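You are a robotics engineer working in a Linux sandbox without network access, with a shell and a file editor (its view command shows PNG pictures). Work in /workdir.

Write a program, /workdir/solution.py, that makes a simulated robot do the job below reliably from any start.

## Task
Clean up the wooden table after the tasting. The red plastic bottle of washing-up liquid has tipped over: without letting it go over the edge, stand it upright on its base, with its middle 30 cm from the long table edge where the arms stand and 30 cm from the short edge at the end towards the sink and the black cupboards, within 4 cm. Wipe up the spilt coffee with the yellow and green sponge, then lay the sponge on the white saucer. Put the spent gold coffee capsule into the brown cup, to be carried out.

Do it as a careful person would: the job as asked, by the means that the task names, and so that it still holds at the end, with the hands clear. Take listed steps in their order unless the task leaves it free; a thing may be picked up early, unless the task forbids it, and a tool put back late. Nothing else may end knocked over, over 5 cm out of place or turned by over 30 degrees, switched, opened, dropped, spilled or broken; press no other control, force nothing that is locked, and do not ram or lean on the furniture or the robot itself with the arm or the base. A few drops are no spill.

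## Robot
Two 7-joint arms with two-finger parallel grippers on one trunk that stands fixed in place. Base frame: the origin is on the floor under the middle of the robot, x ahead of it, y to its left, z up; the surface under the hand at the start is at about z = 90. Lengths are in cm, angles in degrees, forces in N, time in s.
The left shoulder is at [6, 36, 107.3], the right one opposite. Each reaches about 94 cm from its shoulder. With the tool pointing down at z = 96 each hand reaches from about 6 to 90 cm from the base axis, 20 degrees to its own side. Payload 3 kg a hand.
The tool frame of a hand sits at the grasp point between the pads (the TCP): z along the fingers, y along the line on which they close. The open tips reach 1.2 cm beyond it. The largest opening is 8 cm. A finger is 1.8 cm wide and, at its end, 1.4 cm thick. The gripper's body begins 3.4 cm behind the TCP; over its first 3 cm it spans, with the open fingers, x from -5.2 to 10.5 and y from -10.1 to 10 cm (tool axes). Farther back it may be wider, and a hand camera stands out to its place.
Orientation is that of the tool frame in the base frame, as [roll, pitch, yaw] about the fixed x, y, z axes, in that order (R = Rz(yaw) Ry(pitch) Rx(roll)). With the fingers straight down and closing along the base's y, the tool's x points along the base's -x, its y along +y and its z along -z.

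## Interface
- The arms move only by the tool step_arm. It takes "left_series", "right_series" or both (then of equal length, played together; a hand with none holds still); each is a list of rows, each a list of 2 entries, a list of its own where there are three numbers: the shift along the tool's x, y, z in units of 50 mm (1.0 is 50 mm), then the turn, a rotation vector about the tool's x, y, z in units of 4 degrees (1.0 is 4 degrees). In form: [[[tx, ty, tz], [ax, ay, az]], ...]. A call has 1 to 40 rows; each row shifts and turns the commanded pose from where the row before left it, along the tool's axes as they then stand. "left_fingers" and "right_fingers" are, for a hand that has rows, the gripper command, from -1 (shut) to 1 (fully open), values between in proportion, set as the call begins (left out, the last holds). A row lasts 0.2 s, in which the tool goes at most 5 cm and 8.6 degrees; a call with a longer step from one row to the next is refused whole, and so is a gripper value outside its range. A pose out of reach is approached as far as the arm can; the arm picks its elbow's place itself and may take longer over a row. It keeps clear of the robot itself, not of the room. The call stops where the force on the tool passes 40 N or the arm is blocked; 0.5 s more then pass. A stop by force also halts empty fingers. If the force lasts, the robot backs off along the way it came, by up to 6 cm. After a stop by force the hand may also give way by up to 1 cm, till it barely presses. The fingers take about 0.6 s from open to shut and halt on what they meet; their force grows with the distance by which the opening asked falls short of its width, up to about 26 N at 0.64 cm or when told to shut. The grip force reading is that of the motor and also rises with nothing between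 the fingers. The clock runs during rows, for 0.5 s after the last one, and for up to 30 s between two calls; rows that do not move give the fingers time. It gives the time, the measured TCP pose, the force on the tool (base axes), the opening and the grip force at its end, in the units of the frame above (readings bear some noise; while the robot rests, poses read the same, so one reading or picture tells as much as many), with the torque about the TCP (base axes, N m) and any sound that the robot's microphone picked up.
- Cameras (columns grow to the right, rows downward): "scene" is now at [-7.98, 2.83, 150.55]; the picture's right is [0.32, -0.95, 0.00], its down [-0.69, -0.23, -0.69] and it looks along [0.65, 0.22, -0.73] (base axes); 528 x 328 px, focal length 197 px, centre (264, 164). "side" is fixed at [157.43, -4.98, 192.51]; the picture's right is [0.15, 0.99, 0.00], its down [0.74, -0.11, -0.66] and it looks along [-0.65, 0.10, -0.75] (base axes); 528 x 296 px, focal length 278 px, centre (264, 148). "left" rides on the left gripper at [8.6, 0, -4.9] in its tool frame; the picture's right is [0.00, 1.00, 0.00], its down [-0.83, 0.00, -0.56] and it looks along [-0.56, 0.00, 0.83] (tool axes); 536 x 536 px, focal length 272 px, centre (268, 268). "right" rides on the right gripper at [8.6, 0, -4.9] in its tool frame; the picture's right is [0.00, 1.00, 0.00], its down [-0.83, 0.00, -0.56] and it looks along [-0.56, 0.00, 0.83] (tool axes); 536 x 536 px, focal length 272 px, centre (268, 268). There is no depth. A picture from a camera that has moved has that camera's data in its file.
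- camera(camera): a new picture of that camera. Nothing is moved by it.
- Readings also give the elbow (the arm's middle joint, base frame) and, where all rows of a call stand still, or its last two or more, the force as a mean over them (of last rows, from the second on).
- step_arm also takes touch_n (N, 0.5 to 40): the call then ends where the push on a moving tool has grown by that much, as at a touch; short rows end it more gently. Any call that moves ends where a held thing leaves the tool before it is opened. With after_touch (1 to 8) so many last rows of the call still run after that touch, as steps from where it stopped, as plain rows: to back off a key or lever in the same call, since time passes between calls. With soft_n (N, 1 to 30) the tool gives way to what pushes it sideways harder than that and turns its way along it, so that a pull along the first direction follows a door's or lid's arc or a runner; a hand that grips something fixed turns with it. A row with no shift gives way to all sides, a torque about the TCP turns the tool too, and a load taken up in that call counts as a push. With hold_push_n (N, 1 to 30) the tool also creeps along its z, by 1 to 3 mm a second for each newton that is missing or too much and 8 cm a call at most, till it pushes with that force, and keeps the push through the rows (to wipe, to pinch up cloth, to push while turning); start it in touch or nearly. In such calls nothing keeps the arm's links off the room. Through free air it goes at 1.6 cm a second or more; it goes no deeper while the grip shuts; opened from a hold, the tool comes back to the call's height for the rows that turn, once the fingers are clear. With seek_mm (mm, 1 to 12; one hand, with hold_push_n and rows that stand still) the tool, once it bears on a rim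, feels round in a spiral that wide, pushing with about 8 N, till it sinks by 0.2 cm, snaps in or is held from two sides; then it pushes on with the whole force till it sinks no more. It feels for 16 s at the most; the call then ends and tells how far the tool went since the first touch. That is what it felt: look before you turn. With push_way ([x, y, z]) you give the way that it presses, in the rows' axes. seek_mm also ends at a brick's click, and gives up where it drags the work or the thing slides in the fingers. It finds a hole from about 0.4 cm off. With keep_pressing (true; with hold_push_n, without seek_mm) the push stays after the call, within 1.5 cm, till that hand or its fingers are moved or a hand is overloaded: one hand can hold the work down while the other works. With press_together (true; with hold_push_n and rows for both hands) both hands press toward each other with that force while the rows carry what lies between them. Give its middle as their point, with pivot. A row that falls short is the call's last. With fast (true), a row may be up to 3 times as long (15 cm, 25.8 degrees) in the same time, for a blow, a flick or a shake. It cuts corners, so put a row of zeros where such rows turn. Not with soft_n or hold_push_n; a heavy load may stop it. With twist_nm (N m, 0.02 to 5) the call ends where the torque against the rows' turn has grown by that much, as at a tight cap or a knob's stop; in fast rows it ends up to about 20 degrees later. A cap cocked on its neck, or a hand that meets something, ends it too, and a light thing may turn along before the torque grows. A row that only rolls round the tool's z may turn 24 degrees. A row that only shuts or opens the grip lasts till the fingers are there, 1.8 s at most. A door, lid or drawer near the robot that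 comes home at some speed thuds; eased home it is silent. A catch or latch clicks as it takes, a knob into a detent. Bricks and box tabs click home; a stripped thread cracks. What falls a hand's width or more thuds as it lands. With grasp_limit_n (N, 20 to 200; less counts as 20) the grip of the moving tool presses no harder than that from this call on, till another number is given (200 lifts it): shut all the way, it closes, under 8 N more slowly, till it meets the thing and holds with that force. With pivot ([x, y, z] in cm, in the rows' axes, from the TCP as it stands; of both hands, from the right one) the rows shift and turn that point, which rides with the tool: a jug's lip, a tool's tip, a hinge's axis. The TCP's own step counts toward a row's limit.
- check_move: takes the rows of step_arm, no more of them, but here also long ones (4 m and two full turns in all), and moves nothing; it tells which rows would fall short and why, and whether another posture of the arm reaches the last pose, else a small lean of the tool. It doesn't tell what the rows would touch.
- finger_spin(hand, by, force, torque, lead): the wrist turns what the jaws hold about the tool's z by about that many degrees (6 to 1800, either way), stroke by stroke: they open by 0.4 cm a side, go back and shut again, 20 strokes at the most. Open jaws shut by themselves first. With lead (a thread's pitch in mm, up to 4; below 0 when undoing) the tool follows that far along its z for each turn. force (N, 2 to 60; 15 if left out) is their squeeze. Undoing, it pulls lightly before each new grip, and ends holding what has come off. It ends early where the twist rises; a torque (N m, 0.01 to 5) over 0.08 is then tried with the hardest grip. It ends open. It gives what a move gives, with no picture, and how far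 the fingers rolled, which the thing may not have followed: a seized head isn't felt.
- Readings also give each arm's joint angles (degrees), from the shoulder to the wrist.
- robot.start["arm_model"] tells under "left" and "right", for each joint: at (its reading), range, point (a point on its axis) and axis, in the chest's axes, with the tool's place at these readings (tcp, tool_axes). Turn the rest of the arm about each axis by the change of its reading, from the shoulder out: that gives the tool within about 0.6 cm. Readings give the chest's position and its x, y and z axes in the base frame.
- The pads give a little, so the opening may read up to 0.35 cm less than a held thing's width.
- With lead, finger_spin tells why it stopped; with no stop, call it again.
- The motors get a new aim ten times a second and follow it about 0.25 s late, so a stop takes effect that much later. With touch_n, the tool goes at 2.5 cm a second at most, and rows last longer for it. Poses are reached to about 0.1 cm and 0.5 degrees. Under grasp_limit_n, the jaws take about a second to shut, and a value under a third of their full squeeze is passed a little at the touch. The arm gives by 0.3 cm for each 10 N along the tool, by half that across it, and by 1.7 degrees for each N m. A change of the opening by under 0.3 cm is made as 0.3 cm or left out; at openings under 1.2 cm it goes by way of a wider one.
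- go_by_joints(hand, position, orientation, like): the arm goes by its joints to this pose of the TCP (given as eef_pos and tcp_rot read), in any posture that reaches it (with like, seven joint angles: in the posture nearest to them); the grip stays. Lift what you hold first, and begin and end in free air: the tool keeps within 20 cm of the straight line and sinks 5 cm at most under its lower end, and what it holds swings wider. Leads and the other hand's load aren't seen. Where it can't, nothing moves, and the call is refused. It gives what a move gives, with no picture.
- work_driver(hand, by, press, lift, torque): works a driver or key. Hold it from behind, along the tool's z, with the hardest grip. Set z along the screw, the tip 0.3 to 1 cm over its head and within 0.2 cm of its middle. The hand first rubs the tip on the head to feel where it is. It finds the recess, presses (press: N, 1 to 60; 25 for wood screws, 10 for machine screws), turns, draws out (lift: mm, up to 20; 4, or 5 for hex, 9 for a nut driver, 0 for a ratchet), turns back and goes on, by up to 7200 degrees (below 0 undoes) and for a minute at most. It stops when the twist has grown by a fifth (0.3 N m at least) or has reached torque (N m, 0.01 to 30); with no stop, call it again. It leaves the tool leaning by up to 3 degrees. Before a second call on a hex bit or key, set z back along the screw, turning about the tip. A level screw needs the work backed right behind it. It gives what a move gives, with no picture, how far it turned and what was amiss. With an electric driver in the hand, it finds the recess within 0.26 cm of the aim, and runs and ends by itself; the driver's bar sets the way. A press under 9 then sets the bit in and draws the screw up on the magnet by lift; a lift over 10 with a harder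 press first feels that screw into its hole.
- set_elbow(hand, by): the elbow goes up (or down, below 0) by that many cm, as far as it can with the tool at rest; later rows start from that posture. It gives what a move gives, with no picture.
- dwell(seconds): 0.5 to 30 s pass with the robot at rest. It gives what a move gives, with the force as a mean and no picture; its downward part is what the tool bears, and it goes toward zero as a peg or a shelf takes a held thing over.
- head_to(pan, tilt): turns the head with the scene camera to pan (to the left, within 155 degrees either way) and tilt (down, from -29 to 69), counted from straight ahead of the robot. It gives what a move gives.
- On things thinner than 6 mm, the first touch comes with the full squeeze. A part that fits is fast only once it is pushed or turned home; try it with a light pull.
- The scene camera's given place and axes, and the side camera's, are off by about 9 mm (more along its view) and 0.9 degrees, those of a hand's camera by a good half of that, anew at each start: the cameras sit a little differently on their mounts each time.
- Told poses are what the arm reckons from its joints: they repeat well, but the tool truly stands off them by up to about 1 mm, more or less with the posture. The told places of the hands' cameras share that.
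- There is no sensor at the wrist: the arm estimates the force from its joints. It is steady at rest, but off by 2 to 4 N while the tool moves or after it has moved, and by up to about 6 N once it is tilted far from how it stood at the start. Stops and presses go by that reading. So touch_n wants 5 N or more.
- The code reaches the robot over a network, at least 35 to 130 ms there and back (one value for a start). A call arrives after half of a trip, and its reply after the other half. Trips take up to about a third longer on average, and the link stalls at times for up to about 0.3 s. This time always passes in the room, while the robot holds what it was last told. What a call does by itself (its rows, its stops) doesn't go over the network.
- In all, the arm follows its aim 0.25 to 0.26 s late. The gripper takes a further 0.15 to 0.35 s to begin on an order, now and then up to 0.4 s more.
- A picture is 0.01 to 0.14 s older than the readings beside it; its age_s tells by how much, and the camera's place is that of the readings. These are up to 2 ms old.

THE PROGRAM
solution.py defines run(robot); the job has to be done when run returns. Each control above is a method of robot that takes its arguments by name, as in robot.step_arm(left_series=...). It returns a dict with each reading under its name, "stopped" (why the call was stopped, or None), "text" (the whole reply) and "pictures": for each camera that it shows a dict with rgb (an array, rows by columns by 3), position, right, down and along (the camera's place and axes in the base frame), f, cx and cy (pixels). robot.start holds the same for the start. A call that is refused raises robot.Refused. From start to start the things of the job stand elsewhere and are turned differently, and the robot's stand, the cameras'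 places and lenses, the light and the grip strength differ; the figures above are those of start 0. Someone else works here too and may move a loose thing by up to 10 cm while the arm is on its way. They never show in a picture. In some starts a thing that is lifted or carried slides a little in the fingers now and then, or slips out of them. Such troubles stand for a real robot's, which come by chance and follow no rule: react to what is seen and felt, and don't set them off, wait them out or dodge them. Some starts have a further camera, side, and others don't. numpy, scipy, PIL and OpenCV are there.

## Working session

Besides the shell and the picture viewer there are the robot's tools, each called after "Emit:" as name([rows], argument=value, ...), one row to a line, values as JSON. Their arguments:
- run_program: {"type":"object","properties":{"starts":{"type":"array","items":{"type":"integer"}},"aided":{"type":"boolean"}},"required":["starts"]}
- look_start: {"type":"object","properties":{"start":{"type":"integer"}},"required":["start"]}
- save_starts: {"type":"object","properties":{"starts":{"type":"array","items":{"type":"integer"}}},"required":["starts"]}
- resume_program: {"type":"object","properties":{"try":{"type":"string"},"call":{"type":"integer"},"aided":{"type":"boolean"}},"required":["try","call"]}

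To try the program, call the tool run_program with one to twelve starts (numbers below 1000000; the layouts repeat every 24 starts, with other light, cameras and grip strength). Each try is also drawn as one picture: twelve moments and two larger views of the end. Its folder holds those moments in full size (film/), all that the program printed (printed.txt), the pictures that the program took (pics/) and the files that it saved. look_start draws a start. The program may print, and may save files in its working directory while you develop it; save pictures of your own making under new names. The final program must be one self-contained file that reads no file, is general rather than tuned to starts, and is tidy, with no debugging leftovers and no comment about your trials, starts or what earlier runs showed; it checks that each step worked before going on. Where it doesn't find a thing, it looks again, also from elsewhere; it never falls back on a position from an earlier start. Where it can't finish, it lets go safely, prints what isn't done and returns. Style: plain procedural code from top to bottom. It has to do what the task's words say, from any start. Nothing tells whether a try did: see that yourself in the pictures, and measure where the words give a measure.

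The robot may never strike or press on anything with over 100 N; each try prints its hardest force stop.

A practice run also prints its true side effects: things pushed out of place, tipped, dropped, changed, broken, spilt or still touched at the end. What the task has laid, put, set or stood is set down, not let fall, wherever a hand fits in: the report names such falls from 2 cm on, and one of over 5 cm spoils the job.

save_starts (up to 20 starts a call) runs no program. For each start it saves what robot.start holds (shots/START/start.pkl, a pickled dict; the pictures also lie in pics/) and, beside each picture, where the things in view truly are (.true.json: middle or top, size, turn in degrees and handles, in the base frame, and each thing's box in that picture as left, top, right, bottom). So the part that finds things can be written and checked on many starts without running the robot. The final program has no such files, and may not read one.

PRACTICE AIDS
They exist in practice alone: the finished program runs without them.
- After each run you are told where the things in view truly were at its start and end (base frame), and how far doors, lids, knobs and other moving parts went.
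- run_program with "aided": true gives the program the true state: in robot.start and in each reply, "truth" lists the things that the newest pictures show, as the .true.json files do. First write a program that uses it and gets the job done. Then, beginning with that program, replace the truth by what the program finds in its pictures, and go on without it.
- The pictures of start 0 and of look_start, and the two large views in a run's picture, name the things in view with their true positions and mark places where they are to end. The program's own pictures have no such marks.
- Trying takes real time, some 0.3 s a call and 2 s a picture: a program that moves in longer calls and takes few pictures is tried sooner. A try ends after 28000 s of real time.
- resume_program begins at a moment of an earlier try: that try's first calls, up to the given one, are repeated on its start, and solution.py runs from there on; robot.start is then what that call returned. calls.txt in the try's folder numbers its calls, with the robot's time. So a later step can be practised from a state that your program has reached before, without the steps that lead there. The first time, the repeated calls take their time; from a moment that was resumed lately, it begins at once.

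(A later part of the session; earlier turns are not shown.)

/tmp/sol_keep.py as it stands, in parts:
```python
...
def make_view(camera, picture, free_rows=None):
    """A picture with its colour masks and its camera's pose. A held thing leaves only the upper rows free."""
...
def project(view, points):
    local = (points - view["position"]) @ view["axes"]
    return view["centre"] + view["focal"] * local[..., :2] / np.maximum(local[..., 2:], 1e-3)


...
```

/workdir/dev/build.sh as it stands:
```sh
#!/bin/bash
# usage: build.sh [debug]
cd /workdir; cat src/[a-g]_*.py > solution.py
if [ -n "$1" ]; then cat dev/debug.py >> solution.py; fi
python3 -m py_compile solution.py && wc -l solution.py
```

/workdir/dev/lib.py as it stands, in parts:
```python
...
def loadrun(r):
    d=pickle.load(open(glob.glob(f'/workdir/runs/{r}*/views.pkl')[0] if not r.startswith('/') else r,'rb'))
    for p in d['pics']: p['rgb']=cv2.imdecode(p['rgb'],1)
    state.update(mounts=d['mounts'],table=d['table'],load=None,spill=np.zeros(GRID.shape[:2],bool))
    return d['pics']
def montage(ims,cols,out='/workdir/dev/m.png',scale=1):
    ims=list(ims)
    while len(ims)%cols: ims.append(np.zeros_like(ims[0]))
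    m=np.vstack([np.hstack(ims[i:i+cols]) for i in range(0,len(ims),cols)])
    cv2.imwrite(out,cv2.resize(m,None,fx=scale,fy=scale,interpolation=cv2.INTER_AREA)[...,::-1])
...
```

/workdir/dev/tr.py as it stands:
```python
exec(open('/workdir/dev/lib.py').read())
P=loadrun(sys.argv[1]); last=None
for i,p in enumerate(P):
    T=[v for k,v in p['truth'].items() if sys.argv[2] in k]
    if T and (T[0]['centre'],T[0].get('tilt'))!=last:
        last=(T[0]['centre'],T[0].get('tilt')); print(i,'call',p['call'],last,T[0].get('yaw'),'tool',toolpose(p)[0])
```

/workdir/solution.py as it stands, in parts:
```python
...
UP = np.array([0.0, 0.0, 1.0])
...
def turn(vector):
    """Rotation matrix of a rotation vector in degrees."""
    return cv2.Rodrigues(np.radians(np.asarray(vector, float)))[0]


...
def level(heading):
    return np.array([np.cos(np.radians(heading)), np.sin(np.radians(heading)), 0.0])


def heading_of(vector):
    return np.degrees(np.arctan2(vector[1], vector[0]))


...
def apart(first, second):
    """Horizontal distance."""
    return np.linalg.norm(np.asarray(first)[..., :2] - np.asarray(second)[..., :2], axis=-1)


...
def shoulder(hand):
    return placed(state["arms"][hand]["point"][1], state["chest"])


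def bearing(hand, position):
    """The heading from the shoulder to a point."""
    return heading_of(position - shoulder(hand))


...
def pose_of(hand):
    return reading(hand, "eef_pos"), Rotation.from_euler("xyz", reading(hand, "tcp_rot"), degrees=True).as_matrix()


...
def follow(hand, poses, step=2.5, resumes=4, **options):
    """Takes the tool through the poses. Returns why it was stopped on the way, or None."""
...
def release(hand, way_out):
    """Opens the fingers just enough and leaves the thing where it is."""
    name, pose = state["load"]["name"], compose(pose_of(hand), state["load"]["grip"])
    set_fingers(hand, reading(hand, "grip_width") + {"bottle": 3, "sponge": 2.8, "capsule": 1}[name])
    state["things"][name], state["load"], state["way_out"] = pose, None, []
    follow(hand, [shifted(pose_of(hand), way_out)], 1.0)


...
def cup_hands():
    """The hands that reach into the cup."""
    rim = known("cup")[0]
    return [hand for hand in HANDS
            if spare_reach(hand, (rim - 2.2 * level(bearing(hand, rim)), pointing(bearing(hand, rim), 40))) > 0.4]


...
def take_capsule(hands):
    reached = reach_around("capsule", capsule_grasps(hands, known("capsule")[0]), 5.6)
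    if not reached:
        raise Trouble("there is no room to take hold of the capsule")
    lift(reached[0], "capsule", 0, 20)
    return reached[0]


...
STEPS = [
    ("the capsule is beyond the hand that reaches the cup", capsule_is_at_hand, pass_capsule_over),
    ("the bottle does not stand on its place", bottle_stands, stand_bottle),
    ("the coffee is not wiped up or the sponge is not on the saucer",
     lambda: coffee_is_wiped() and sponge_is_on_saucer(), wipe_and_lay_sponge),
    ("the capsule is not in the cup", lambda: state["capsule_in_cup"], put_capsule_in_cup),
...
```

Emit:
run_program(starts=[58,55,73,74,83,57,69,17], aided=true)

```text
start 58: the program ran to its end; ended at 168 s after 83 calls; force stops 0; side effects: sponge was laid on the spill, not wiped over it; picture: runs/032_start58/film.png
truly, at the start (base frame, cm): washing-up liquid middle [53.6, 3.1, 92.5], turned -91.0 degrees; tasting table top [70.0, 12.5, 90.0], turned -90.0 degrees; sponge middle [39.3, 36.6, 91.6]; saucer middle [59.9, 32.9, 91.0], turned 112.0 degrees; coffee capsule middle [78.4, 22.7, 91.3], turned 15.0 degrees; coffee cup middle [99.0, 15.6, 92.9], turned -157.0 degrees; tamper middle [39.6, 3.0, 94.1], turned -90.0 degrees; kitchen scale tare button middle [55.1, 47.5, 91.9], slid to -0.0 (shut 0.0, open 0.2)
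truly, at the end (base frame, cm): washing-up liquid middle [49.8, -16.9, 101.2], turned -6.0 degrees; tasting table top [70.0, 12.5, 90.0], turned -90.0 degrees; sponge middle [39.3, 36.6, 91.6]; saucer middle [59.9, 32.9, 91.0], turned 112.0 degrees; coffee capsule middle [78.4, 22.7, 91.3], turned 15.0 degrees; coffee cup middle [99.0, 15.6, 92.9], turned -157.0 degrees
truly, parts that move: kitchen scale tare button slides from 0 (shut) to 2 (open) mm: -0 at the start, -0 to -0 on the way, -0 at the end
Looking again: the bottle is not in the hand.
All done.
clock 168 calls 83

start 55: the program ran to its end; ended at 266 s after 123 calls; force stops 0; side effects: sponge was laid on the spill, not wiped over it; picture: runs/032_start55/film.png
truly, at the start (base frame, cm): washing-up liquid middle [49.7, -16.9, 92.5], turned -91.0 degrees; tasting table top [70.0, -7.5, 90.0], turned -90.0 degrees; sponge middle [24.7, 34.6, 91.6]; saucer middle [64.9, 10.8, 91.0], turned 91.0 degrees; coffee capsule middle [75.8, 6.9, 91.3], turned 84.0 degrees; coffee cup middle [91.5, -4.1, 92.9], turned 22.0 degrees; kitchen scale tare button middle [51.2, 27.5, 91.9], slid to -0.0 (shut 0.0, open 0.2); kitchen scale middle [59.8, 33.0, 90.9], turned -90.0 degrees; tamper middle [35.7, -17.0, 94.1], turned -90.0 degrees; server lid middle [88.3, 23.3, 101.7], turned -86.0 degrees; coffee server middle [88.2, 24.4, 96.0], turned -86.0 degrees
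truly, at the end (base frame, cm): washing-up liquid middle [49.9, -37.7, 101.2], turned -35.0 degrees; tasting table top [70.0, -7.5, 90.0], turned -90.0 degrees; sponge middle [24.7, 34.6, 91.6]; saucer middle [64.9, 10.8, 91.0], turned 91.0 degrees; coffee capsule middle [75.8, 6.9, 91.3], turned 84.0 degrees; coffee cup middle [91.5, -4.1, 92.9], turned 22.0 degrees
truly, parts that move: kitchen scale tare button slides from 0 (shut) to 2 (open) mm: -0 at the start, -0 to -0 on the way, -0 at the end
Looking again: the bottle is not in the hand.
Looking again: the bottle is not in the hand.
All done.
clock 266 calls 123

start 73: the program ran to its end; ended at 114 s after 54 calls; force stops 0; side effects: sponge was laid on the spill, not wiped over it; picture: runs/032_start73/film.png
truly, at the start (base frame, cm): washing-up liquid middle [45.9, 6.8, 92.5], turned -91.0 degrees; tasting table top [70.0, 12.4, 90.0], turned -90.0 degrees; sponge middle [29.7, 57.1, 91.6]; saucer middle [55.2, 33.2, 91.0], turned -118.0 degrees; coffee capsule middle [62.1, 15.3, 91.3], turned -116.0 degrees; coffee cup middle [96.0, 21.3, 92.9], turned -142.0 degrees; kitchen scale tare button middle [47.4, 51.2, 91.9], slid to -0.0 (shut 0.0, open 0.2); tamper middle [31.9, 6.7, 94.1], turned -90.0 degrees; kitchen scale middle [56.0, 56.7, 90.9], turned -90.0 degrees
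truly, at the end (base frame, cm): washing-up liquid middle [49.7, -17.9, 101.2], turned -10.0 degrees; tasting table top [70.0, 12.4, 90.0], turned -90.0 degrees; sponge middle [29.7, 57.1, 91.6]; saucer middle [55.2, 33.2, 91.0], turned -118.0 degrees; coffee capsule middle [62.1, 15.3, 91.3], turned -116.0 degrees; coffee cup middle [96.0, 21.3, 92.9], turned -142.0 degrees; kitchen scale tare button middle [47.4, 51.2, 91.9], slid to -0.0 (shut 0.0, open 0.2)
truly, parts that move: kitchen scale tare button slides from 0 (shut) to 2 (open) mm: -0 at the start, -0 to -0 on the way, -0 at the end
All done.
clock 114 calls 54

start 74: the program ran to its end; ended at 121 s after 57 calls; force stops 0; side effects: sponge was laid on the spill, not wiped over it; picture: runs/032_start74/film.png
truly, at the start (base frame, cm): washing-up liquid middle [50.9, 2.0, 92.5], turned -91.0 degrees; tasting table top [75.0, 7.4, 90.0], turned -90.0 degrees; sponge middle [34.9, 53.4, 91.6]; saucer middle [65.4, 18.9, 91.0], turned 82.0 degrees; coffee capsule middle [95.7, 21.8, 91.3], turned -72.0 degrees; coffee cup middle [91.2, 7.2, 92.9], turned -164.0 degrees; kitchen scale tare button middle [52.4, 46.4, 91.9], slid to -0.0 (shut 0.0, open 0.2); tamper middle [36.9, 1.9, 94.1], turned -90.0 degrees
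truly, at the end (base frame, cm): washing-up liquid middle [55.3, -22.1, 101.2], turned -12.0 degrees; tasting table top [75.0, 7.4, 90.0], turned -90.0 degrees; sponge middle [34.9, 53.4, 91.6]; saucer middle [65.4, 18.9, 91.0], turned 82.0 degrees; coffee capsule middle [95.7, 21.8, 91.3], turned -72.0 degrees; coffee cup middle [91.2, 7.2, 92.9], turned -164.0 degrees
truly, parts that move: kitchen scale tare button slides from 0 (shut) to 2 (open) mm: -0 at the start, -0 to -0 on the way, -0 at the end
All done.
clock 121 calls 57

start 83: the program ran to its end; ended at 168 s after 83 calls; force stops 0; side effects: sponge was laid on the spill, not wiped over it; picture: runs/032_start83/film.png
truly, at the start (base frame, cm): washing-up liquid middle [57.3, 0.2, 92.5], turned -106.0 degrees; tasting table top [80.0, 7.4, 90.0], turned -90.0 degrees; sponge middle [44.0, 61.5, 91.6]; saucer middle [68.7, 8.3, 91.0], turned 156.0 degrees; coffee capsule middle [89.5, -7.4, 91.3], turned 61.0 degrees; coffee cup middle [96.8, 9.2, 92.9], turned -157.0 degrees; kitchen scale tare button middle [57.4, 45.7, 91.9], slid to -0.0 (shut 0.0, open 0.2); tamper middle [42.0, 1.2, 94.1], turned -90.0 degrees
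truly, at the end (base frame, cm): washing-up liquid middle [59.9, -23.0, 101.2], turned -14.0 degrees; tasting table top [80.0, 7.4, 90.0], turned -90.0 degrees; sponge middle [44.0, 61.5, 91.6]; saucer middle [68.7, 8.3, 91.0], turned 156.0 degrees; coffee capsule middle [89.5, -7.4, 91.3], turned 61.0 degrees; coffee cup middle [96.8, 9.2, 92.9], turned -157.0 degrees
truly, parts that move: kitchen scale tare button slides from 0 (shut) to 2 (open) mm: -0 at the start, -0 to -0 on the way, -0 at the end
Looking again: the bottle is not in the hand.
All done.
clock 168 calls 83

start 57: the program ran to its end; ended at 120 s after 57 calls; force stops 0; side effects: sponge was laid on the spill, not wiped over it; picture: runs/032_start57/film.png
truly, at the start (base frame, cm): washing-up liquid middle [48.9, 3.1, 92.5], turned -91.0 degrees; tasting table top [70.0, 12.5, 90.0], turned -90.0 degrees; sponge middle [38.7, 56.2, 91.6]; saucer middle [60.6, 16.6, 91.0], turned 15.0 degrees; coffee capsule middle [76.7, 39.6, 91.3], turned 177.0 degrees; coffee cup middle [99.5, 21.3, 92.9], turned -128.0 degrees; tamper middle [34.9, 3.0, 94.1], turned -90.0 degrees; kitchen scale tare button middle [50.4, 47.5, 91.9], slid to -0.0 (shut 0.0, open 0.2); kitchen scale middle [59.0, 53.0, 90.9], turned -90.0 degrees
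truly, at the end (base frame, cm): washing-up liquid middle [49.9, -18.0, 101.2], turned -11.0 degrees; tasting table top [70.0, 12.5, 90.0], turned -90.0 degrees; sponge middle [38.7, 56.2, 91.6]; saucer middle [60.6, 16.6, 91.0], turned 15.0 degrees; coffee capsule middle [76.7, 39.6, 91.3], turned 177.0 degrees; coffee cup middle [99.5, 21.3, 92.9], turned -128.0 degrees; kitchen scale tare button middle [50.4, 47.5, 91.9], slid to -0.0 (shut 0.0, open 0.2)
truly, parts that move: kitchen scale tare button slides from 0 (shut) to 2 (open) mm: -0 at the start, -0 to -0 on the way, -0 at the end
All done.
clock 120 calls 57

start 69: the program ran to its end; ended at 111 s after 54 calls; force stops 0; side effects: sponge was laid on the spill, not wiped over it; picture: runs/032_start69/film.png
truly, at the start (base frame, cm): washing-up liquid middle [59.4, 3.1, 92.5], turned -91.0 degrees; tasting table top [75.0, 12.4, 90.0], turned -90.0 degrees; sponge middle [36.4, 36.6, 91.6]; saucer middle [66.3, 20.1, 91.0], turned -22.0 degrees; coffee capsule middle [76.7, 4.7, 91.3], turned -26.0 degrees; coffee cup middle [95.2, 26.9, 92.9], turned 179.0 degrees; kitchen scale tare button middle [60.9, 47.5, 91.9], slid to -0.0 (shut 0.0, open 0.2); tamper middle [45.4, 3.0, 94.1], turned -90.0 degrees; kitchen scale middle [69.5, 53.0, 90.9], turned -90.0 degrees
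truly, at the end (base frame, cm): washing-up liquid middle [54.8, -17.8, 101.2], turned -14.0 degrees; tasting table top [75.0, 12.4, 90.0], turned -90.0 degrees; sponge middle [36.4, 36.6, 91.6]; saucer middle [66.3, 20.1, 91.0], turned -22.0 degrees; coffee capsule middle [76.7, 4.7, 91.3], turned -26.0 degrees; coffee cup middle [95.2, 26.9, 92.9], turned 179.0 degrees
truly, parts that move: kitchen scale tare button slides from 0 (shut) to 2 (open) mm: -0 at the start, -0 to -0 on the way, -0 at the end
All done.
clock 111 calls 54

start 17: the program ran to its end; ended at 114 s after 54 calls; force stops 0; side effects: sponge was laid on the spill, not wiped over it; picture: runs/032_start17/film.png
truly, at the start (base frame, cm): washing-up liquid middle [46.6, -1.7, 93.5], turned -90.0 degrees; tasting table top [70.0, 2.4, 90.0], turned -90.0 degrees; sponge middle [30.9, 53.1, 91.6]; saucer middle [52.5, -1.9, 91.7], turned -153.0 degrees; coffee capsule middle [76.7, 13.9, 91.3], turned -147.0 degrees; coffee cup middle [94.5, 7.9, 92.9], turned 132.0 degrees; kitchen scale tare button middle [47.4, 42.8, 91.9], slid to -0.0 (shut 0.0, open 0.2); kitchen scale middle [56.0, 48.3, 90.9], turned -90.0 degrees; coffee bag middle [89.2, -13.1, 99.2], turned -109.0 degrees
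truly, at the end (base frame, cm): washing-up liquid middle [49.9, -27.8, 101.2], turned -22.0 degrees; tasting table top [70.0, 2.4, 90.0], turned -90.0 degrees; sponge middle [30.9, 53.1, 91.6]; saucer middle [52.8, -2.0, 91.0], turned -154.0 degrees; coffee capsule middle [76.7, 13.9, 91.3], turned -147.0 degrees; coffee cup middle [94.5, 7.9, 92.9], turned 132.0 degrees
truly, parts that move: kitchen scale tare button slides from 0 (shut) to 2 (open) mm: -0 at the start, -0 to -0 on the way, -0 at the end
All done.
clock 114 calls 54
```

```bash
cd /workdir && for r in 032_start58 032_start55 032_start83 032_start74 032_start57; do echo "== $r"; grep -E "left the tool|in hand|touch=6" runs/$r/log.txt | cut -c1-150 | head -14; python3 dev/tr.py $r wash | cut -c1-100| head -14; done
```

```text
== 032_start58
25 t52 step series=5 r [53.6  3.  95.5] p90 h-1 w6.7 g0.0 F[ 0.1 -0.5 -1.5] STOP in row 5 (right hand): the held thing left the tool 
    in hand [-9.4  0.1  2.7] swing 15.8
    in hand [-9.2  0.1  2.9] swing 16.3
    in hand None
64 t131 step series=11 touch=6 r [ 49.6 -17.7 100.1] p16 h82 w7.7 g22.0 F[ 0.7 -2.  -5.9] STOP in row 8 (right hand): touch 
0 call 3 ([53.6, 3.1, 92.5], 90) -91.0 tool [ 36.02  35.16 134.06]
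7 call 32 ([54.0, 3.0, 92.5], 90) -90.0 tool [ 33.08  45.13 134.13]
14 call 55 ([55.1, 3.1, 95.8], 71) -90.0 tool [53.82  3.13 95.61]
15 call 60 ([47.3, -7.4, 95.8], 71) 14.0 tool [47.54 -8.54 95.59]
16 call 63 ([49.7, -17.6, 103.4], 4) -4.0 tool [ 49.58 -17.69 102.09]
17 call 71 ([49.8, -16.9, 101.2], 0) -6.0 tool [ 36.02  35.19 134.02]
== 032_start55
    in hand [-10.    0.   -0.3] swing -2.0
    in hand [-10.1   0.   -0.3] swing -1.5
34 t74 step series=29 r [ 51.6 -29.6  97. ] p80 h83 w2.2 g0.0 F[ 1.4  0.9 -0.2] STOP in row 5 (right hand): the held thing left the tool 
    in hand [-10.1   0.   -0.1] swing -0.1
66 t143 step series=22 r [ 50.5 -35.2  96.1] p90 h77 w0.0 g24.9 F[ 0.9 -0.7 10.5] STOP in row 16 (right hand): the held thing left the tool 
    in hand [-10.    0.   -0.1] swing -0.5
    in hand [-10.   0.   0.] swing 0.0
    in hand [-10.2   0.   -0.1] swing 0.3
104 t228 step series=11 touch=6 r [ 49.9 -37.7 100. ] p0 h58 w7.7 g32.1 F[  1.7   4.1 -12. ] STOP in row 10 (right hand): touch 
0 call 4 ([49.7, -16.9, 92.5], 90) -91.0 tool [ 35.95  12.33 134.03]
7 call 27 ([51.0, -16.9, 95.5], 90) -91.0 tool [ 49.82 -16.9   95.68]
8 call 32 ([52.2, -26.7, 95.5], 90) -12.0 tool [ 51.97 -27.88  95.7 ]
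9 call 41 ([52.1, -27.8, 92.5], 90) -14.0 tool [ 32.92  25.15 134.12]
16 call 64 ([52.4, -26.5, 95.5], 90) -14.0 tool [ 52.11 -27.56  95.49]
17 call 72 ([52.2, -33.1, 92.5], 90) -15.0 tool [ 40.98   5.18 134.05]
24 call 95 ([52.6, -31.8, 95.5], 90) -15.0 tool [ 52.25 -32.97  95.48]
25 call 99 ([40.2, -31.7, 95.4], 90) 58.0 tool [ 41.19 -32.34  95.37]
26 call 103 ([49.9, -37.7, 103.7], 0) -35.0 tool [ 49.87 -37.7  102.45]
27 call 111 ([49.9, -37.7, 101.2], 0) -35.0 tool [ 35.94  15.25 134.07]
== 032_start83
25 t52 step series=5 r [57.2  0.2 95.5] p90 h-16 w6.7 g0.1 F[-1.4 -0.6 -0.9] STOP in row 5 (right hand): the held thing left the tool 
    in hand [-10.   -0.    0.3] swing 1.2
    in hand [-9.9 -0.   0.3] swing 1.1
    in hand [-10.   -0.    0.2] swing 0.9
64 t132 step series=11 touch=6 r [ 59.9 -23.   99.9] p0 h73 w7.7 g38.9 F[ 1.   3.4 -9.2] STOP in row 10 (right hand): touch 
0 call 3 ([57.3, 0.2, 92.5], 90) -106.0 tool [ 36.06  29.37 134.05]
7 call 32 ([57.6, 0.3, 92.5], 90) -104.0 tool [ 33.01  40.14 134.06]
14 call 55 ([58.8, -0.1, 95.5], 90) -104.0 tool [57.4   0.25 95.54]
15 call 60 ([59.1, -11.5, 95.5], 90) 4.0 tool [ 59.13 -12.9   95.51]
16 call 63 ([59.9, -22.9, 103.7], 0) -14.0 tool [ 59.79 -22.97 102.32]
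17 call 71 ([59.9, -23.0, 101.2], 0) -14.0 tool [ 36.05  30.15 134.08]
== 032_start74
    in hand [-10.   0.   0.] swing -0.4
    in hand [-10.1   0.    0.5] swing 1.9
    in hand [-12.    0.   -0.9] swing -11.7
    in hand [-12.1   0.   -0.1] swing -9.4
38 t84 step series=11 touch=6 r [ 54.7 -23.4 102.1] p-7 h75 w7.5 g41.8 F[ 2.6  5.  -2.8] STOP in row 9 (right hand): touch 
0 call 3 ([50.9, 2.0, 92.5], 90) -91.0 tool [ 35.91  29.97 134.07]
7 call 26 ([52.2, 1.8, 95.5], 90) -90.0 tool [51.03  1.75 95.45]
8 call 31 ([54.1, -11.7, 95.4], 88) 5.0 tool [ 54.16 -12.88  95.46]
9 call 34 ([55.4, -21.2, 101.4], 10) -16.0 tool [ 54.83 -23.08 102.4 ]
10 call 37 ([55.3, -21.4, 103.6], 4) -16.0 tool [ 54.7  -23.42 104.29]
11 call 45 ([55.3, -22.1, 101.2], 0) -12.0 tool [ 35.89  30.2  134.05]
== 032_start57
    in hand [-9.9 -0.   0.1] swing 0.1
    in hand [-9.9 -0.   0.5] swing 1.5
    in hand [-10.   -0.    0.9] swing 4.1
    in hand [-9.9 -0.   1. ] swing 4.4
38 t83 step series=11 touch=6 r [ 49.9 -17.8 100.1] p4 h83 w7.7 g38.0 F[ 0.7  1.1 -8.6] STOP in row 9 (right hand): touch 
0 call 3 ([48.9, 3.1, 92.5], 90) -91.0 tool [ 36.06  34.98 134.  ]
7 call 26 ([50.2, 2.9, 95.5], 90) -91.0 tool [48.94  2.91 95.35]
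8 call 31 ([47.4, -6.7, 95.4], 90) 13.0 tool [47.66 -7.86 95.3 ]
9 call 34 ([49.8, -17.9, 103.5], 3) -11.0 tool [ 49.76 -17.83 102.33]
10 call 37 ([49.9, -17.9, 103.6], 1) -11.0 tool [ 49.83 -17.87 102.39]
11 call 45 ([49.9, -18.0, 101.2], 0) -11.0 tool [ 36.05  35.32 134.07]
```

```bash
cd /workdir && grep -H "T coffee capsule" runs/02[2-6]_*/log.txt | awk '{print $1, $5,$6,$7, $NF}' | uniq | awk '$NF>30' | head -30; for d in runs/0{19,20}_*; do grep -H "capsule" $d/printed.txt | head -3; done | cut -c1-200 | head -30
```

```text
(no output)
```

```bash
cd /workdir && cat > dev/knock.py <<'E'

_k = [0]
def knock():
    hand = take_capsule(cup_hands())
    _k[0] += 1
    p, R = pose_of(hand)
    h = heading_of(R[:, 0] + R[:, 2])
    pitch = np.degrees(np.arctan2(-R[2, 2], R[2, 0]))
    back = -6 * level(bearing(hand, p)) * (apart(p, shoulder(hand)) > 68)
    R2 = turn((40 * _k[0]) * UP) @ R @ turn([0, -60, 0])
    if _k[0] % 2 == 0: R2 = R @ turn([0, -45, 0]) @ turn([25, 0, 0])
    follow(hand, [(p + 3 * UP + back, R), (p + 4 * UP + back, R2)])
    release(hand, 6 * UP)
STEPS[:] = [("knock", lambda: _k[0] >= 3, knock), STEPS[3]]
E
bash dev/build.sh debug && cat dev/knock.py >> solution.py
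```

```text
1538 solution.py
```

Emit:
run_program(starts=[1,8,16,22], aided=true)

```text
start 1: the program ran to its end; ended at 414 s after 267 calls; force stops 0; side effects: sponge was laid on the spill, not wiped over it; picture: runs/033_start1/film.png
truly, at the start (base frame, cm): washing-up liquid middle [45.9, 6.8, 92.5], turned -91.0 degrees; tasting table top [70.0, 12.4, 90.0], turned -90.0 degrees; sponge middle [29.7, 57.1, 91.6]; saucer middle [55.2, 33.2, 91.0], turned -118.0 degrees; coffee capsule middle [62.1, 15.3, 91.3], turned -116.0 degrees; coffee cup middle [96.0, 21.3, 92.9], turned -142.0 degrees; kitchen scale tare button middle [47.4, 51.2, 91.9], slid to -0.0 (shut 0.0, open 0.2); tamper middle [31.9, 6.7, 94.1], turned -90.0 degrees; kitchen scale middle [56.0, 56.7, 90.9], turned -90.0 degrees
truly, at the end (base frame, cm): washing-up liquid middle [45.9, 6.8, 92.5], turned -91.0 degrees; tasting table top [70.0, 12.4, 90.0], turned -90.0 degrees; sponge middle [29.7, 57.1, 91.6]; saucer middle [55.2, 33.2, 91.0], turned -118.0 degrees; coffee capsule middle [57.6, 21.3, 91.3], turned -179.0 degrees; coffee cup middle [96.0, 21.3, 92.9], turned -142.0 degrees; kitchen scale tare button middle [47.4, 51.2, 91.9], slid to -0.0 (shut 0.0, open 0.2)
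truly, parts that move: kitchen scale tare button slides from 0 (shut) to 2 (open) mm: -0 at the start, -0 to -0 on the way, -0 at the end
Looking again: the capsule is not to be seen.
Looking again: the capsule is not to be seen.
Looking again: the capsule is not to be seen.
Looking again: the capsule is not to be seen.
Looking again: the capsule is not to be seen.
Looking again: the capsule is not to be seen.
Looking again: the capsule is not to be seen.
Looking again: the capsule is not to be seen.
Looking again: the capsule is not to be seen.
Looking again: the capsule is not to be seen.
Looking again: the capsule is not to be seen.
Looking again: the capsule is not to be seen.
Looking again: the capsule is not to be seen.
Looking again: the capsule is not to be seen.
Not done: knock; the capsule is not in the cup.
clock 414 calls 267

start 8: the program ran to its end; ended at 281 s after 134 calls; force stops 0; side effects: scale tare was pressed out of turn; sponge was laid on the spill, not wiped over it; picture: runs/033_start8/film.png
truly, at the start (base frame, cm): washing-up liquid middle [50.9, 1.6, 92.5], turned -91.0 degrees; tasting table top [75.0, 7.4, 90.0], turned -90.0 degrees; sponge middle [47.9, 36.2, 91.6]; saucer middle [74.5, 29.6, 91.0], turned 167.0 degrees; coffee capsule middle [68.9, 6.0, 91.3], turned 120.0 degrees; coffee cup middle [95.2, 22.0, 92.9], turned 175.0 degrees; kitchen scale tare button middle [52.4, 46.0, 91.9], slid to -0.0 (shut 0.0, open 0.2); tamper middle [36.9, 1.5, 94.1], turned -90.0 degrees
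truly, at the end (base frame, cm): washing-up liquid middle [50.9, 1.6, 92.5], turned -91.0 degrees; tasting table top [75.0, 7.4, 90.0], turned -90.0 degrees; sponge middle [47.9, 36.2, 91.6]; saucer middle [74.5, 29.6, 91.0], turned 167.0 degrees; coffee capsule middle [93.3, 23.3, 92.1], turned 24.0 degrees; coffee cup middle [95.2, 22.0, 92.9], turned 175.0 degrees
truly, parts that move: kitchen scale tare button slides from 0 (shut) to 2 (open) mm: -0 at the start, -0 to -0 on the way, -0 at the end
All done.
clock 281 calls 134

start 16: the program ran to its end; ended at 412 s after 267 calls; force stops 0; side effects: sponge was laid on the spill, not wiped over it; picture: runs/033_start16/film.png
truly, at the start (base frame, cm): washing-up liquid middle [55.9, -3.7, 92.5], turned -91.0 degrees; tasting table top [80.0, 2.4, 90.0], turned -90.0 degrees; sponge middle [36.5, 23.7, 91.6]; saucer middle [69.2, 24.7, 91.0], turned 122.0 degrees; coffee capsule middle [58.1, 10.3, 91.3], turned -12.0 degrees; coffee cup middle [91.5, 7.3, 92.9], turned -102.0 degrees; kitchen scale tare button middle [57.4, 40.7, 91.9], slid to -0.0 (shut 0.0, open 0.2); kitchen scale middle [66.0, 46.2, 90.9], turned -90.0 degrees
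truly, at the end (base frame, cm): washing-up liquid middle [55.9, -3.7, 92.5], turned -91.0 degrees; tasting table top [80.0, 2.4, 90.0], turned -90.0 degrees; sponge middle [36.5, 23.7, 91.6]; saucer middle [69.2, 24.7, 91.0], turned 122.0 degrees; coffee capsule middle [51.0, 16.6, 91.4], turned -8.0 degrees; coffee cup middle [91.5, 7.3, 92.9], turned -102.0 degrees
truly, parts that move: kitchen scale tare button slides from 0 (shut) to 2 (open) mm: -0 at the start, -0 to -0 on the way, -0 at the end
Looking again: the capsule is not in the hand.
Looking again: the capsule is not to be seen.
Looking again: the capsule is not to be seen.
Looking again: the capsule is not to be seen.
Looking again: the capsule is not to be seen.
Looking again: the capsule is not to be seen.
Looking again: the capsule is not to be seen.
Looking again: the capsule is not to be seen.
Looking again: the capsule is not to be seen.
Looking again: the capsule is not to be seen.
Looking again: the capsule is not to be seen.
Looking again: the capsule is not to be seen.
Looking again: the capsule is not to be seen.
Looking again: the capsule is not to be seen.
Looking again: the capsule is not to be seen.
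Not done: knock; the capsule is not in the cup.
clock 412 calls 267

start 22: the program ran to its end; ended at 285 s after 135 calls; force stops 0; side effects: sponge was laid on the spill, not wiped over it; picture: runs/033_start22/film.png
truly, at the start (base frame, cm): washing-up liquid middle [55.9, -6.9, 92.5], turned -91.0 degrees; tasting table top [70.0, 2.4, 90.0], turned -90.0 degrees; sponge middle [44.2, 52.4, 91.6]; saucer middle [55.9, 11.7, 91.0], turned -28.0 degrees; coffee capsule middle [74.5, -12.4, 91.3], turned 116.0 degrees; coffee cup middle [92.3, 10.1, 92.9], turned 6.0 degrees; tamper middle [41.9, -7.0, 94.1], turned -90.0 degrees; kitchen scale tare button middle [57.4, 37.5, 91.9], slid to -0.0 (shut 0.0, open 0.2); kitchen scale middle [66.0, 43.0, 90.9], turned -90.0 degrees
truly, at the end (base frame, cm): washing-up liquid middle [55.9, -6.9, 92.5], turned -91.0 degrees; tasting table top [70.0, 2.4, 90.0], turned -90.0 degrees; sponge middle [44.2, 52.4, 91.6]; saucer middle [55.9, 11.7, 91.0], turned -28.0 degrees; coffee capsule middle [92.4, 9.6, 92.1], turned 147.0 degrees; coffee cup middle [92.3, 10.0, 92.9], turned 5.0 degrees
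truly, parts that move: kitchen scale tare button slides from 0 (shut) to 2 (open) mm: -0 at the start, -0 to -0 on the way, -0 at the end
All done.
clock 285 calls 135
```

```bash
cd /workdir && for r in 1 8 16 22; do echo == $r; python3 dev/tr.py 033_start$r caps | cut -c1-110; done; grep -vE "^   |camera|check_move|  [<>]" runs/033_start8/log.txt | grep -v go_b | cut -c1-140 | head -70
```

```text
== 1
0 call 3 ([62.1, 15.3, 91.3], 0) -116.0 tool [ 35.94  38.49 134.01]
7 call 31 ([60.4, 13.9, 91.3], 0) -79.0 tool [ 36.    34.99 134.02]
14 call 59 ([57.6, 21.3, 91.3], 180) -179.0 tool [ 35.94  35.02 134.02]
== 8
0 call 3 ([68.9, 6.0, 91.3], 0) 120.0 tool [ 36.07  27.56 134.01]
7 call 31 ([65.1, 8.9, 91.4], 107) 80.0 tool [ 36.03  30.18 134.04]
14 call 59 ([60.3, 6.7, 91.3], 0) -131.0 tool [ 35.98  30.16 134.1 ]
21 call 87 ([49.4, 10.5, 91.4], 107) -120.0 tool [ 36.05  30.14 134.1 ]
28 call 111 ([89.3, 19.8, 99.4], 90) 27.0 tool [88.99 19.56 99.47]
29 call 114 ([93.9, 22.0, 95.7], 90) 27.0 tool [93.59 21.77 95.76]
30 call 122 ([93.3, 23.3, 92.1], 107) 24.0 tool [ 36.04  30.15 134.09]
== 16
0 call 3 ([58.1, 10.3, 91.3], 0) -12.0 tool [ 36.06  25.71 134.07]
7 call 31 ([55.0, 19.5, 91.3], 0) -13.0 tool [ 33.09  35.33 134.07]
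14 call 59 ([51.0, 16.6, 91.4], 107) -8.0 tool [ 36.07  25.35 134.05]
== 22
0 call 4 ([74.5, -12.4, 91.3], 0) 116.0 tool [ 36.04  26.76 134.12]
7 call 32 ([77.4, -12.4, 91.3], 0) 125.0 tool [ 36.03  25.04 134.06]
14 call 60 ([70.5, -6.0, 91.3], 0) 132.0 tool [ 35.99  25.01 134.07]
21 call 88 ([65.5, -2.5, 91.4], 107) 145.0 tool [ 36.03  24.96 134.06]
28 call 112 ([88.5, 11.2, 98.9], 142) -163.0 tool [88.24 11.66 99.64]
29 call 115 ([93.4, 9.8, 94.9], 143) -163.0 tool [93.17 10.26 95.68]
30 call 123 ([92.4, 9.6, 92.1], 107) 147.0 tool [ 36.    25.04 134.04]
18 t38 step series=22 l [ 66.2   7.2 100.5] p70 h-25 w8.0 g0.1 F[ 0.8 -0.4 -1.7]  
20 t40 step series=5 fingers=0.4 grasp=200 l [ 66.2   7.2 100.5] p70 h-25 w5.6 g0.1 F[ 1.1 -1.2 -2. ]  
21 t45 step series=20 touch=7 l [68.8  6.  92. ] p70 h-26 w5.6 g0.0 F[ 0.3  0.2 -0.8]  
22 t48 step series=5 fingers=-1.0 grasp=20 l [68.9  6.  92. ] p70 h-26 w2.7 g17.6 F[ 0.9 -0.2 -0.6]  
23 t50 step series=4 l [69.   6.1 94.3] p70 h-26 w2.7 g17.6 F[ 1.3  0.1 -1.2]  
24 t53 step series=15 l [63.5  8.6 98.4] p130 h14 w2.7 g17.3 F[-0.9 -0.9  0.3]  
25 t55 step series=5 fingers=-0.08 grasp=200 l [63.5  8.6 98.3] p130 h14 w3.6 g0.0 F[-0.9 -1.3  0.3]  
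26 t57 step series=7 l [ 63.5   8.6 104.4] p130 h14 w3.6 g0.0 F[-1.  -1.6 -1.5]  
27 t62 step series=21 l [ 52.6  13.6 127.9] p130 h14 w3.6 g0.1 F[-0.9 -1.2 -0.3]  
28 t64 step series=5 fingers=1.0 grasp=200 l [ 52.6  13.6 128. ] p130 h14 w8.0 g0.2 F[-0.6 -1.6  0.6]  
46 t96 step series=22 l [63.4 12.5 99.9] p62 h-67 w8.0 g0.2 F[ 1.  -1.2 -2. ]  
48 t98 step series=5 fingers=0.4 grasp=200 l [63.4 12.6 99.9] p62 h-67 w5.6 g0.1 F[ 0.8 -1.2 -2.1]  
49 t102 step series=20 touch=7 l [65.   8.9 92.1] p62 h-67 w5.6 g0.0 F[ 0.3 -0.1 -0.6]  
50 t105 step series=5 fingers=-1.0 grasp=20 l [65.   8.8 92.2] p62 h-67 w2.8 g19.4 F[ 0.1 -1.5  1.4]  
51 t107 step series=4 l [65.   8.9 94.4] p62 h-67 w2.7 g19.6 F[ 0.8 -0.4 -1. ]  
52 t110 step series=11 l [65.1  8.8 98.5] p109 h-35 w2.7 g19.3 F[-0.4 -0.1 -0.2]  
53 t112 step series=5 fingers=-0.06 grasp=200 l [65.1  8.8 98.5] p109 h-35 w3.7 g0.0 F[-0.3  0.1 -0.2]  
54 t114 step series=7 l [ 65.    8.9 104.3] p109 h-35 w3.7 g0.1 F[ 1.5 -0.6 -0.7]  
55 t119 step series=21 l [ 64.9   8.8 128. ] p109 h-35 w3.7 g0.0 F[-0.1 -0.8  0.7]  
56 t121 step series=5 fingers=1.0 grasp=200 l [ 64.9   8.8 128. ] p109 h-35 w8.0 g0.0 F[-1.3 -2.2 -0.2]  
74 t157 step series=22 l [ 61.2   9.7 100.5] p70 h-106 w8.0 g0.1 F[-0.3 -1.7 -0.1]  
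76 t159 step series=5 fingers=0.4 grasp=200 l [ 61.2   9.7 100.5] p70 h-106 w5.6 g0.0 F[-0.2 -1.7 -0.1]  
77 t163 step series=20 touch=7 l [60.4  6.6 92.1] p70 h-107 w5.6 g0.1 F[ 1.1 -1.8 -1.8]  
78 t166 step series=5 fingers=-1.0 grasp=20 l [60.4  6.7 92. ] p70 h-107 w2.7 g18.4 F[ 0.  -0.8 -0.4]  
79 t168 step series=4 l [60.3  6.7 94.4] p70 h-107 w2.7 g17.8 F[ 0.  -0.9 -0.9]  
80 t171 step series=24 l [60.3  6.6 97.8] p99 h-71 w2.7 g17.8 F[-0.8 -1.3  0.7]  
81 t173 step series=5 fingers=-0.08 grasp=200 l [60.3  6.6 97.8] p99 h-71 w3.6 g0.1 F[-0.9 -1.3  0.9]  
82 t175 step series=7 l [60.2  6.5 99.4] p99 h-71 w3.6 g0.1 F[-0.1 -1.  -0.4]  
83 t176 step series=9 l [ 60.1   6.5 101. ] p99 h-71 w3.6 g0.1 F[-1.2 -0.6 -0.6]  
84 t178 step series=5 fingers=1.0 grasp=200 l [ 60.1   6.5 101. ] p99 h-71 w8.0 g0.1 F[-1.3 -0.6 -0.5]  
102 t218 step series=22 l [ 49.3  13.8 100.5] p70 h-90 w8.0 g0.1 F[ 0.4 -1.3 -0.6]  
104 t220 step series=5 fingers=0.4 grasp=200 l [ 49.3  13.8 100.5] p70 h-90 w5.6 g0.0 F[ 0.4 -1.3 -0.7]  
105 t225 step series=20 touch=7 l [49.3 10.6 92.1] p70 h-91 w5.6 g0.0 F[-0.4 -1.9 -1.2]  
106 t228 step series=5 fingers=-1.0 grasp=20 l [49.2 10.6 92. ] p70 h-91 w2.6 g18.8 F[-0.5 -1.8 -1.6]  
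107 t229 step series=4 l [49.2 10.7 94.4] p70 h-91 w2.6 g19.0 F[ 0.6 -0.9 -0.6]  
109 t238 step series=40 l [75.1 16.5 97.6] p94 h88 w2.6 g18.6 F[ 0.3 -0.2 -1. ]  
110 t244 step series=22 l [89.  19.6 99.4] p37 h27 w2.6 g19.1 F[ 0.  -0.2 -1.2]  
112 t245 step series=4 l [93.5 21.9 99.5] p37 h27 w2.6 g18.8 F[ 0.1 -0.2 -1.1]  
113 t248 step series=11 touch=6 l [93.6 21.9 95.7] p37 h27 w2.6 g18.4 F[0.8 0.  1.1]  
115 t250 step series=5 fingers=-0.09 grasp=200 l [93.6 22.  95.8] p37 h27 w3.6 g0.1 F[0.3 0.3 1. ]  
116 t251 step series=4 l [93.6 22.  99.5] p37 h27 w3.6 g0.0 F[ 1.4  0.  -0.4]  
117 t253 step series=3 l [89.  19.6 99.6] p37 h27 w3.6 g0.0 F[0.1 1.1 0. ]  
118 t258 step series=21 l [ 85.2  20.4 128. ] p36 h27 w3.6 g0.0 F[ 0.9  0.5 -0.2]  
119 t260 step series=5 fingers=1.0 grasp=200 l [ 85.2  20.3 128. ] p36 h27 w8.0 g0.1 F[ 1.3 -0.6 -1.1]  
```

```bash
cd /workdir && python3 - <<'E'
exec(open('/workdir/dev/lib.py').read())
ims=[]
for r in ('033_start1','033_start16'):
    P=loadrun(r+'/' if False else f'/workdir/runs/{r}/views.pkl')
    for p in P[-6:]:
        c=np.array(P[-1]['truth']['coffee capsule']['centre']); v=make_view(p['cam'],p); u=project(v,c).astype(int)
        im=np.pad(p['rgb'],((60,60),(60,60),(0,0)))
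        u=np.clip(u,0,535); ims.append(cv2.resize(im[u[1]:u[1]+120,u[0]:u[0]+120],None,fx=2,fy=2))
montage(ims,6)
E
```

```text
(no output)
```

View /workdir/dev/m.png

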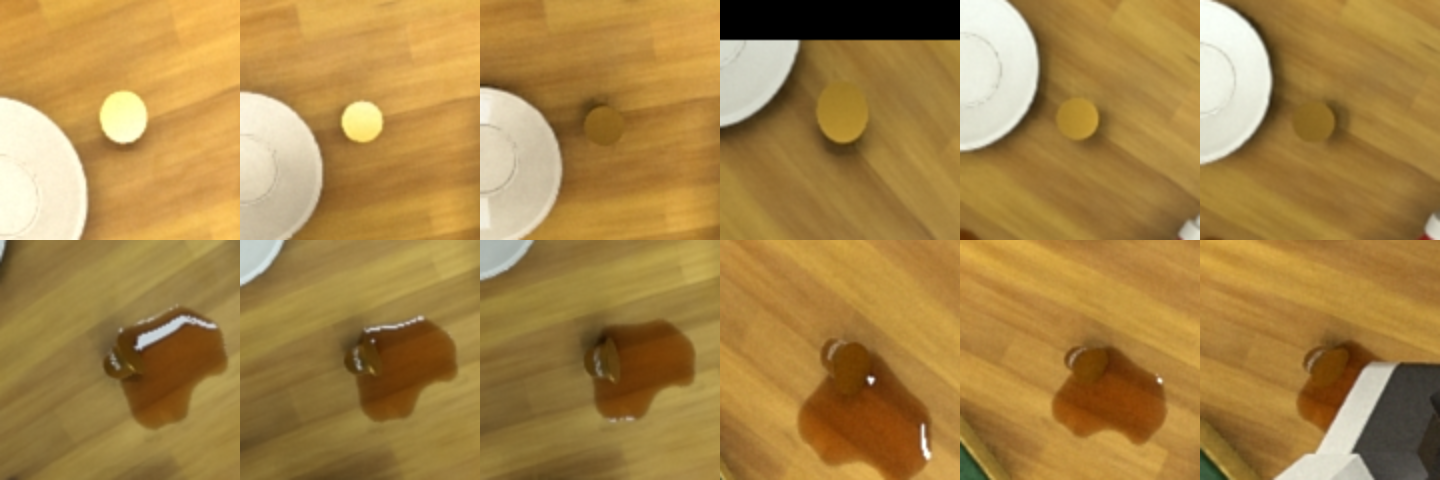

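View /workdir/runs/033_start8/film.png

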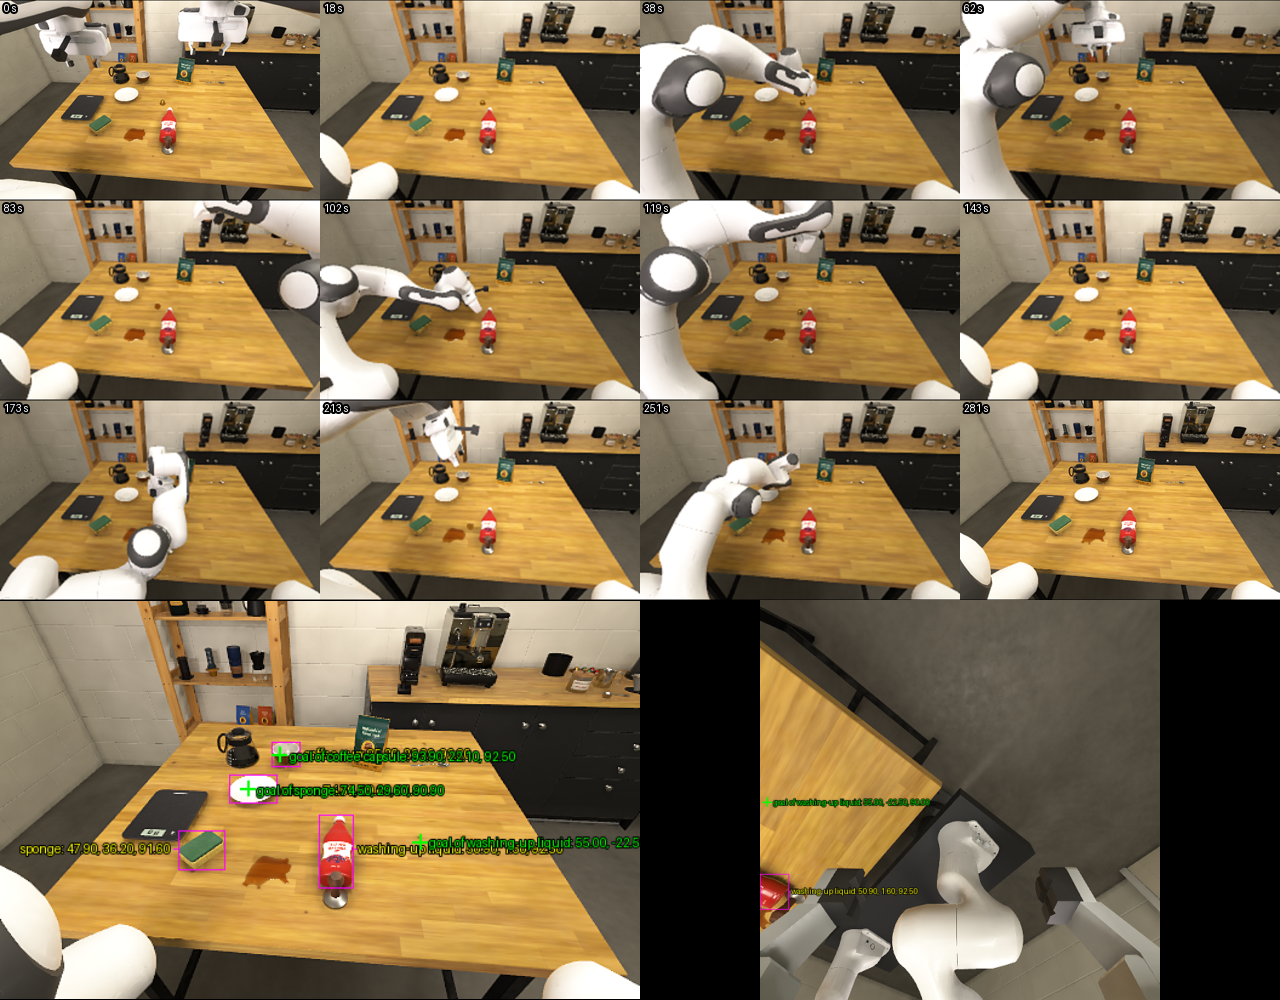

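```bash
cd /workdir && sed -n '/^79 /,/^92 /p' runs/033_start8/log.txt | cut -c1-200; ls runs/033_start8/film; cat runs/033_start8/printed.txt | head
```

```text
79 t168 step series=4 l [60.3  6.7 94.4] p70 h-107 w2.7 g17.8 F[ 0.  -0.9 -0.9]  
80 t171 step series=24 l [60.3  6.6 97.8] p99 h-71 w2.7 g17.8 F[-0.8 -1.3  0.7]  
  > release
81 t173 step series=5 fingers=-0.08 grasp=200 l [60.3  6.6 97.8] p99 h-71 w3.6 g0.1 F[-0.9 -1.3  0.9]  
82 t175 step series=7 l [60.2  6.5 99.4] p99 h-71 w3.6 g0.1 F[-0.1 -1.  -0.4]  
  < release 0.0s 
  > clear_away
83 t176 step series=9 l [ 60.1   6.5 101. ] p99 h-71 w3.6 g0.1 F[-1.2 -0.6 -0.6]  
84 t178 step series=5 fingers=1.0 grasp=200 l [ 60.1   6.5 101. ] p99 h-71 w8.0 g0.1 F[-1.3 -0.6 -0.5]  
85 t186 go_b  l [ 28.1  62.  128. ] p80 h50 w8.0 g0.1 F[-0.2 -0.2  0.1]  ['heard: click']
  < clear_away 0.3s 
86 t188 go_b  l [ 36.   30.2 134. ] p72 h-11 w8.0 g0.0 F[ 0.3 -0.5 -0.2]  
87 camera left pic 21
88 t190 go_b  l [ 54.   30.2 134. ] p56 h-7 w8.0 g0.1 F[ 0.9 -0.6 -0.2]  
89 camera left pic 22
90 t192 go_b  l [ 79.8  30.3 134. ] p56 h-5 w8.0 g0.1 F[ 0.2  0.5 -1.3]  
91 camera left pic 23
92 t195 go_b  l [ 28.  62. 128.] p80 h50 w8.0 g0.2 F[ 1.8 -1.2 -0.2]  
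00_0s.png
01_18s.png
02_38s.png
03_62s.png
04_83s.png
05_102s.png
06_119s.png
07_143s.png
08_173s.png
09_213s.png
10_251s.png
11_281s.png
All done.
clock 281 calls 134
```

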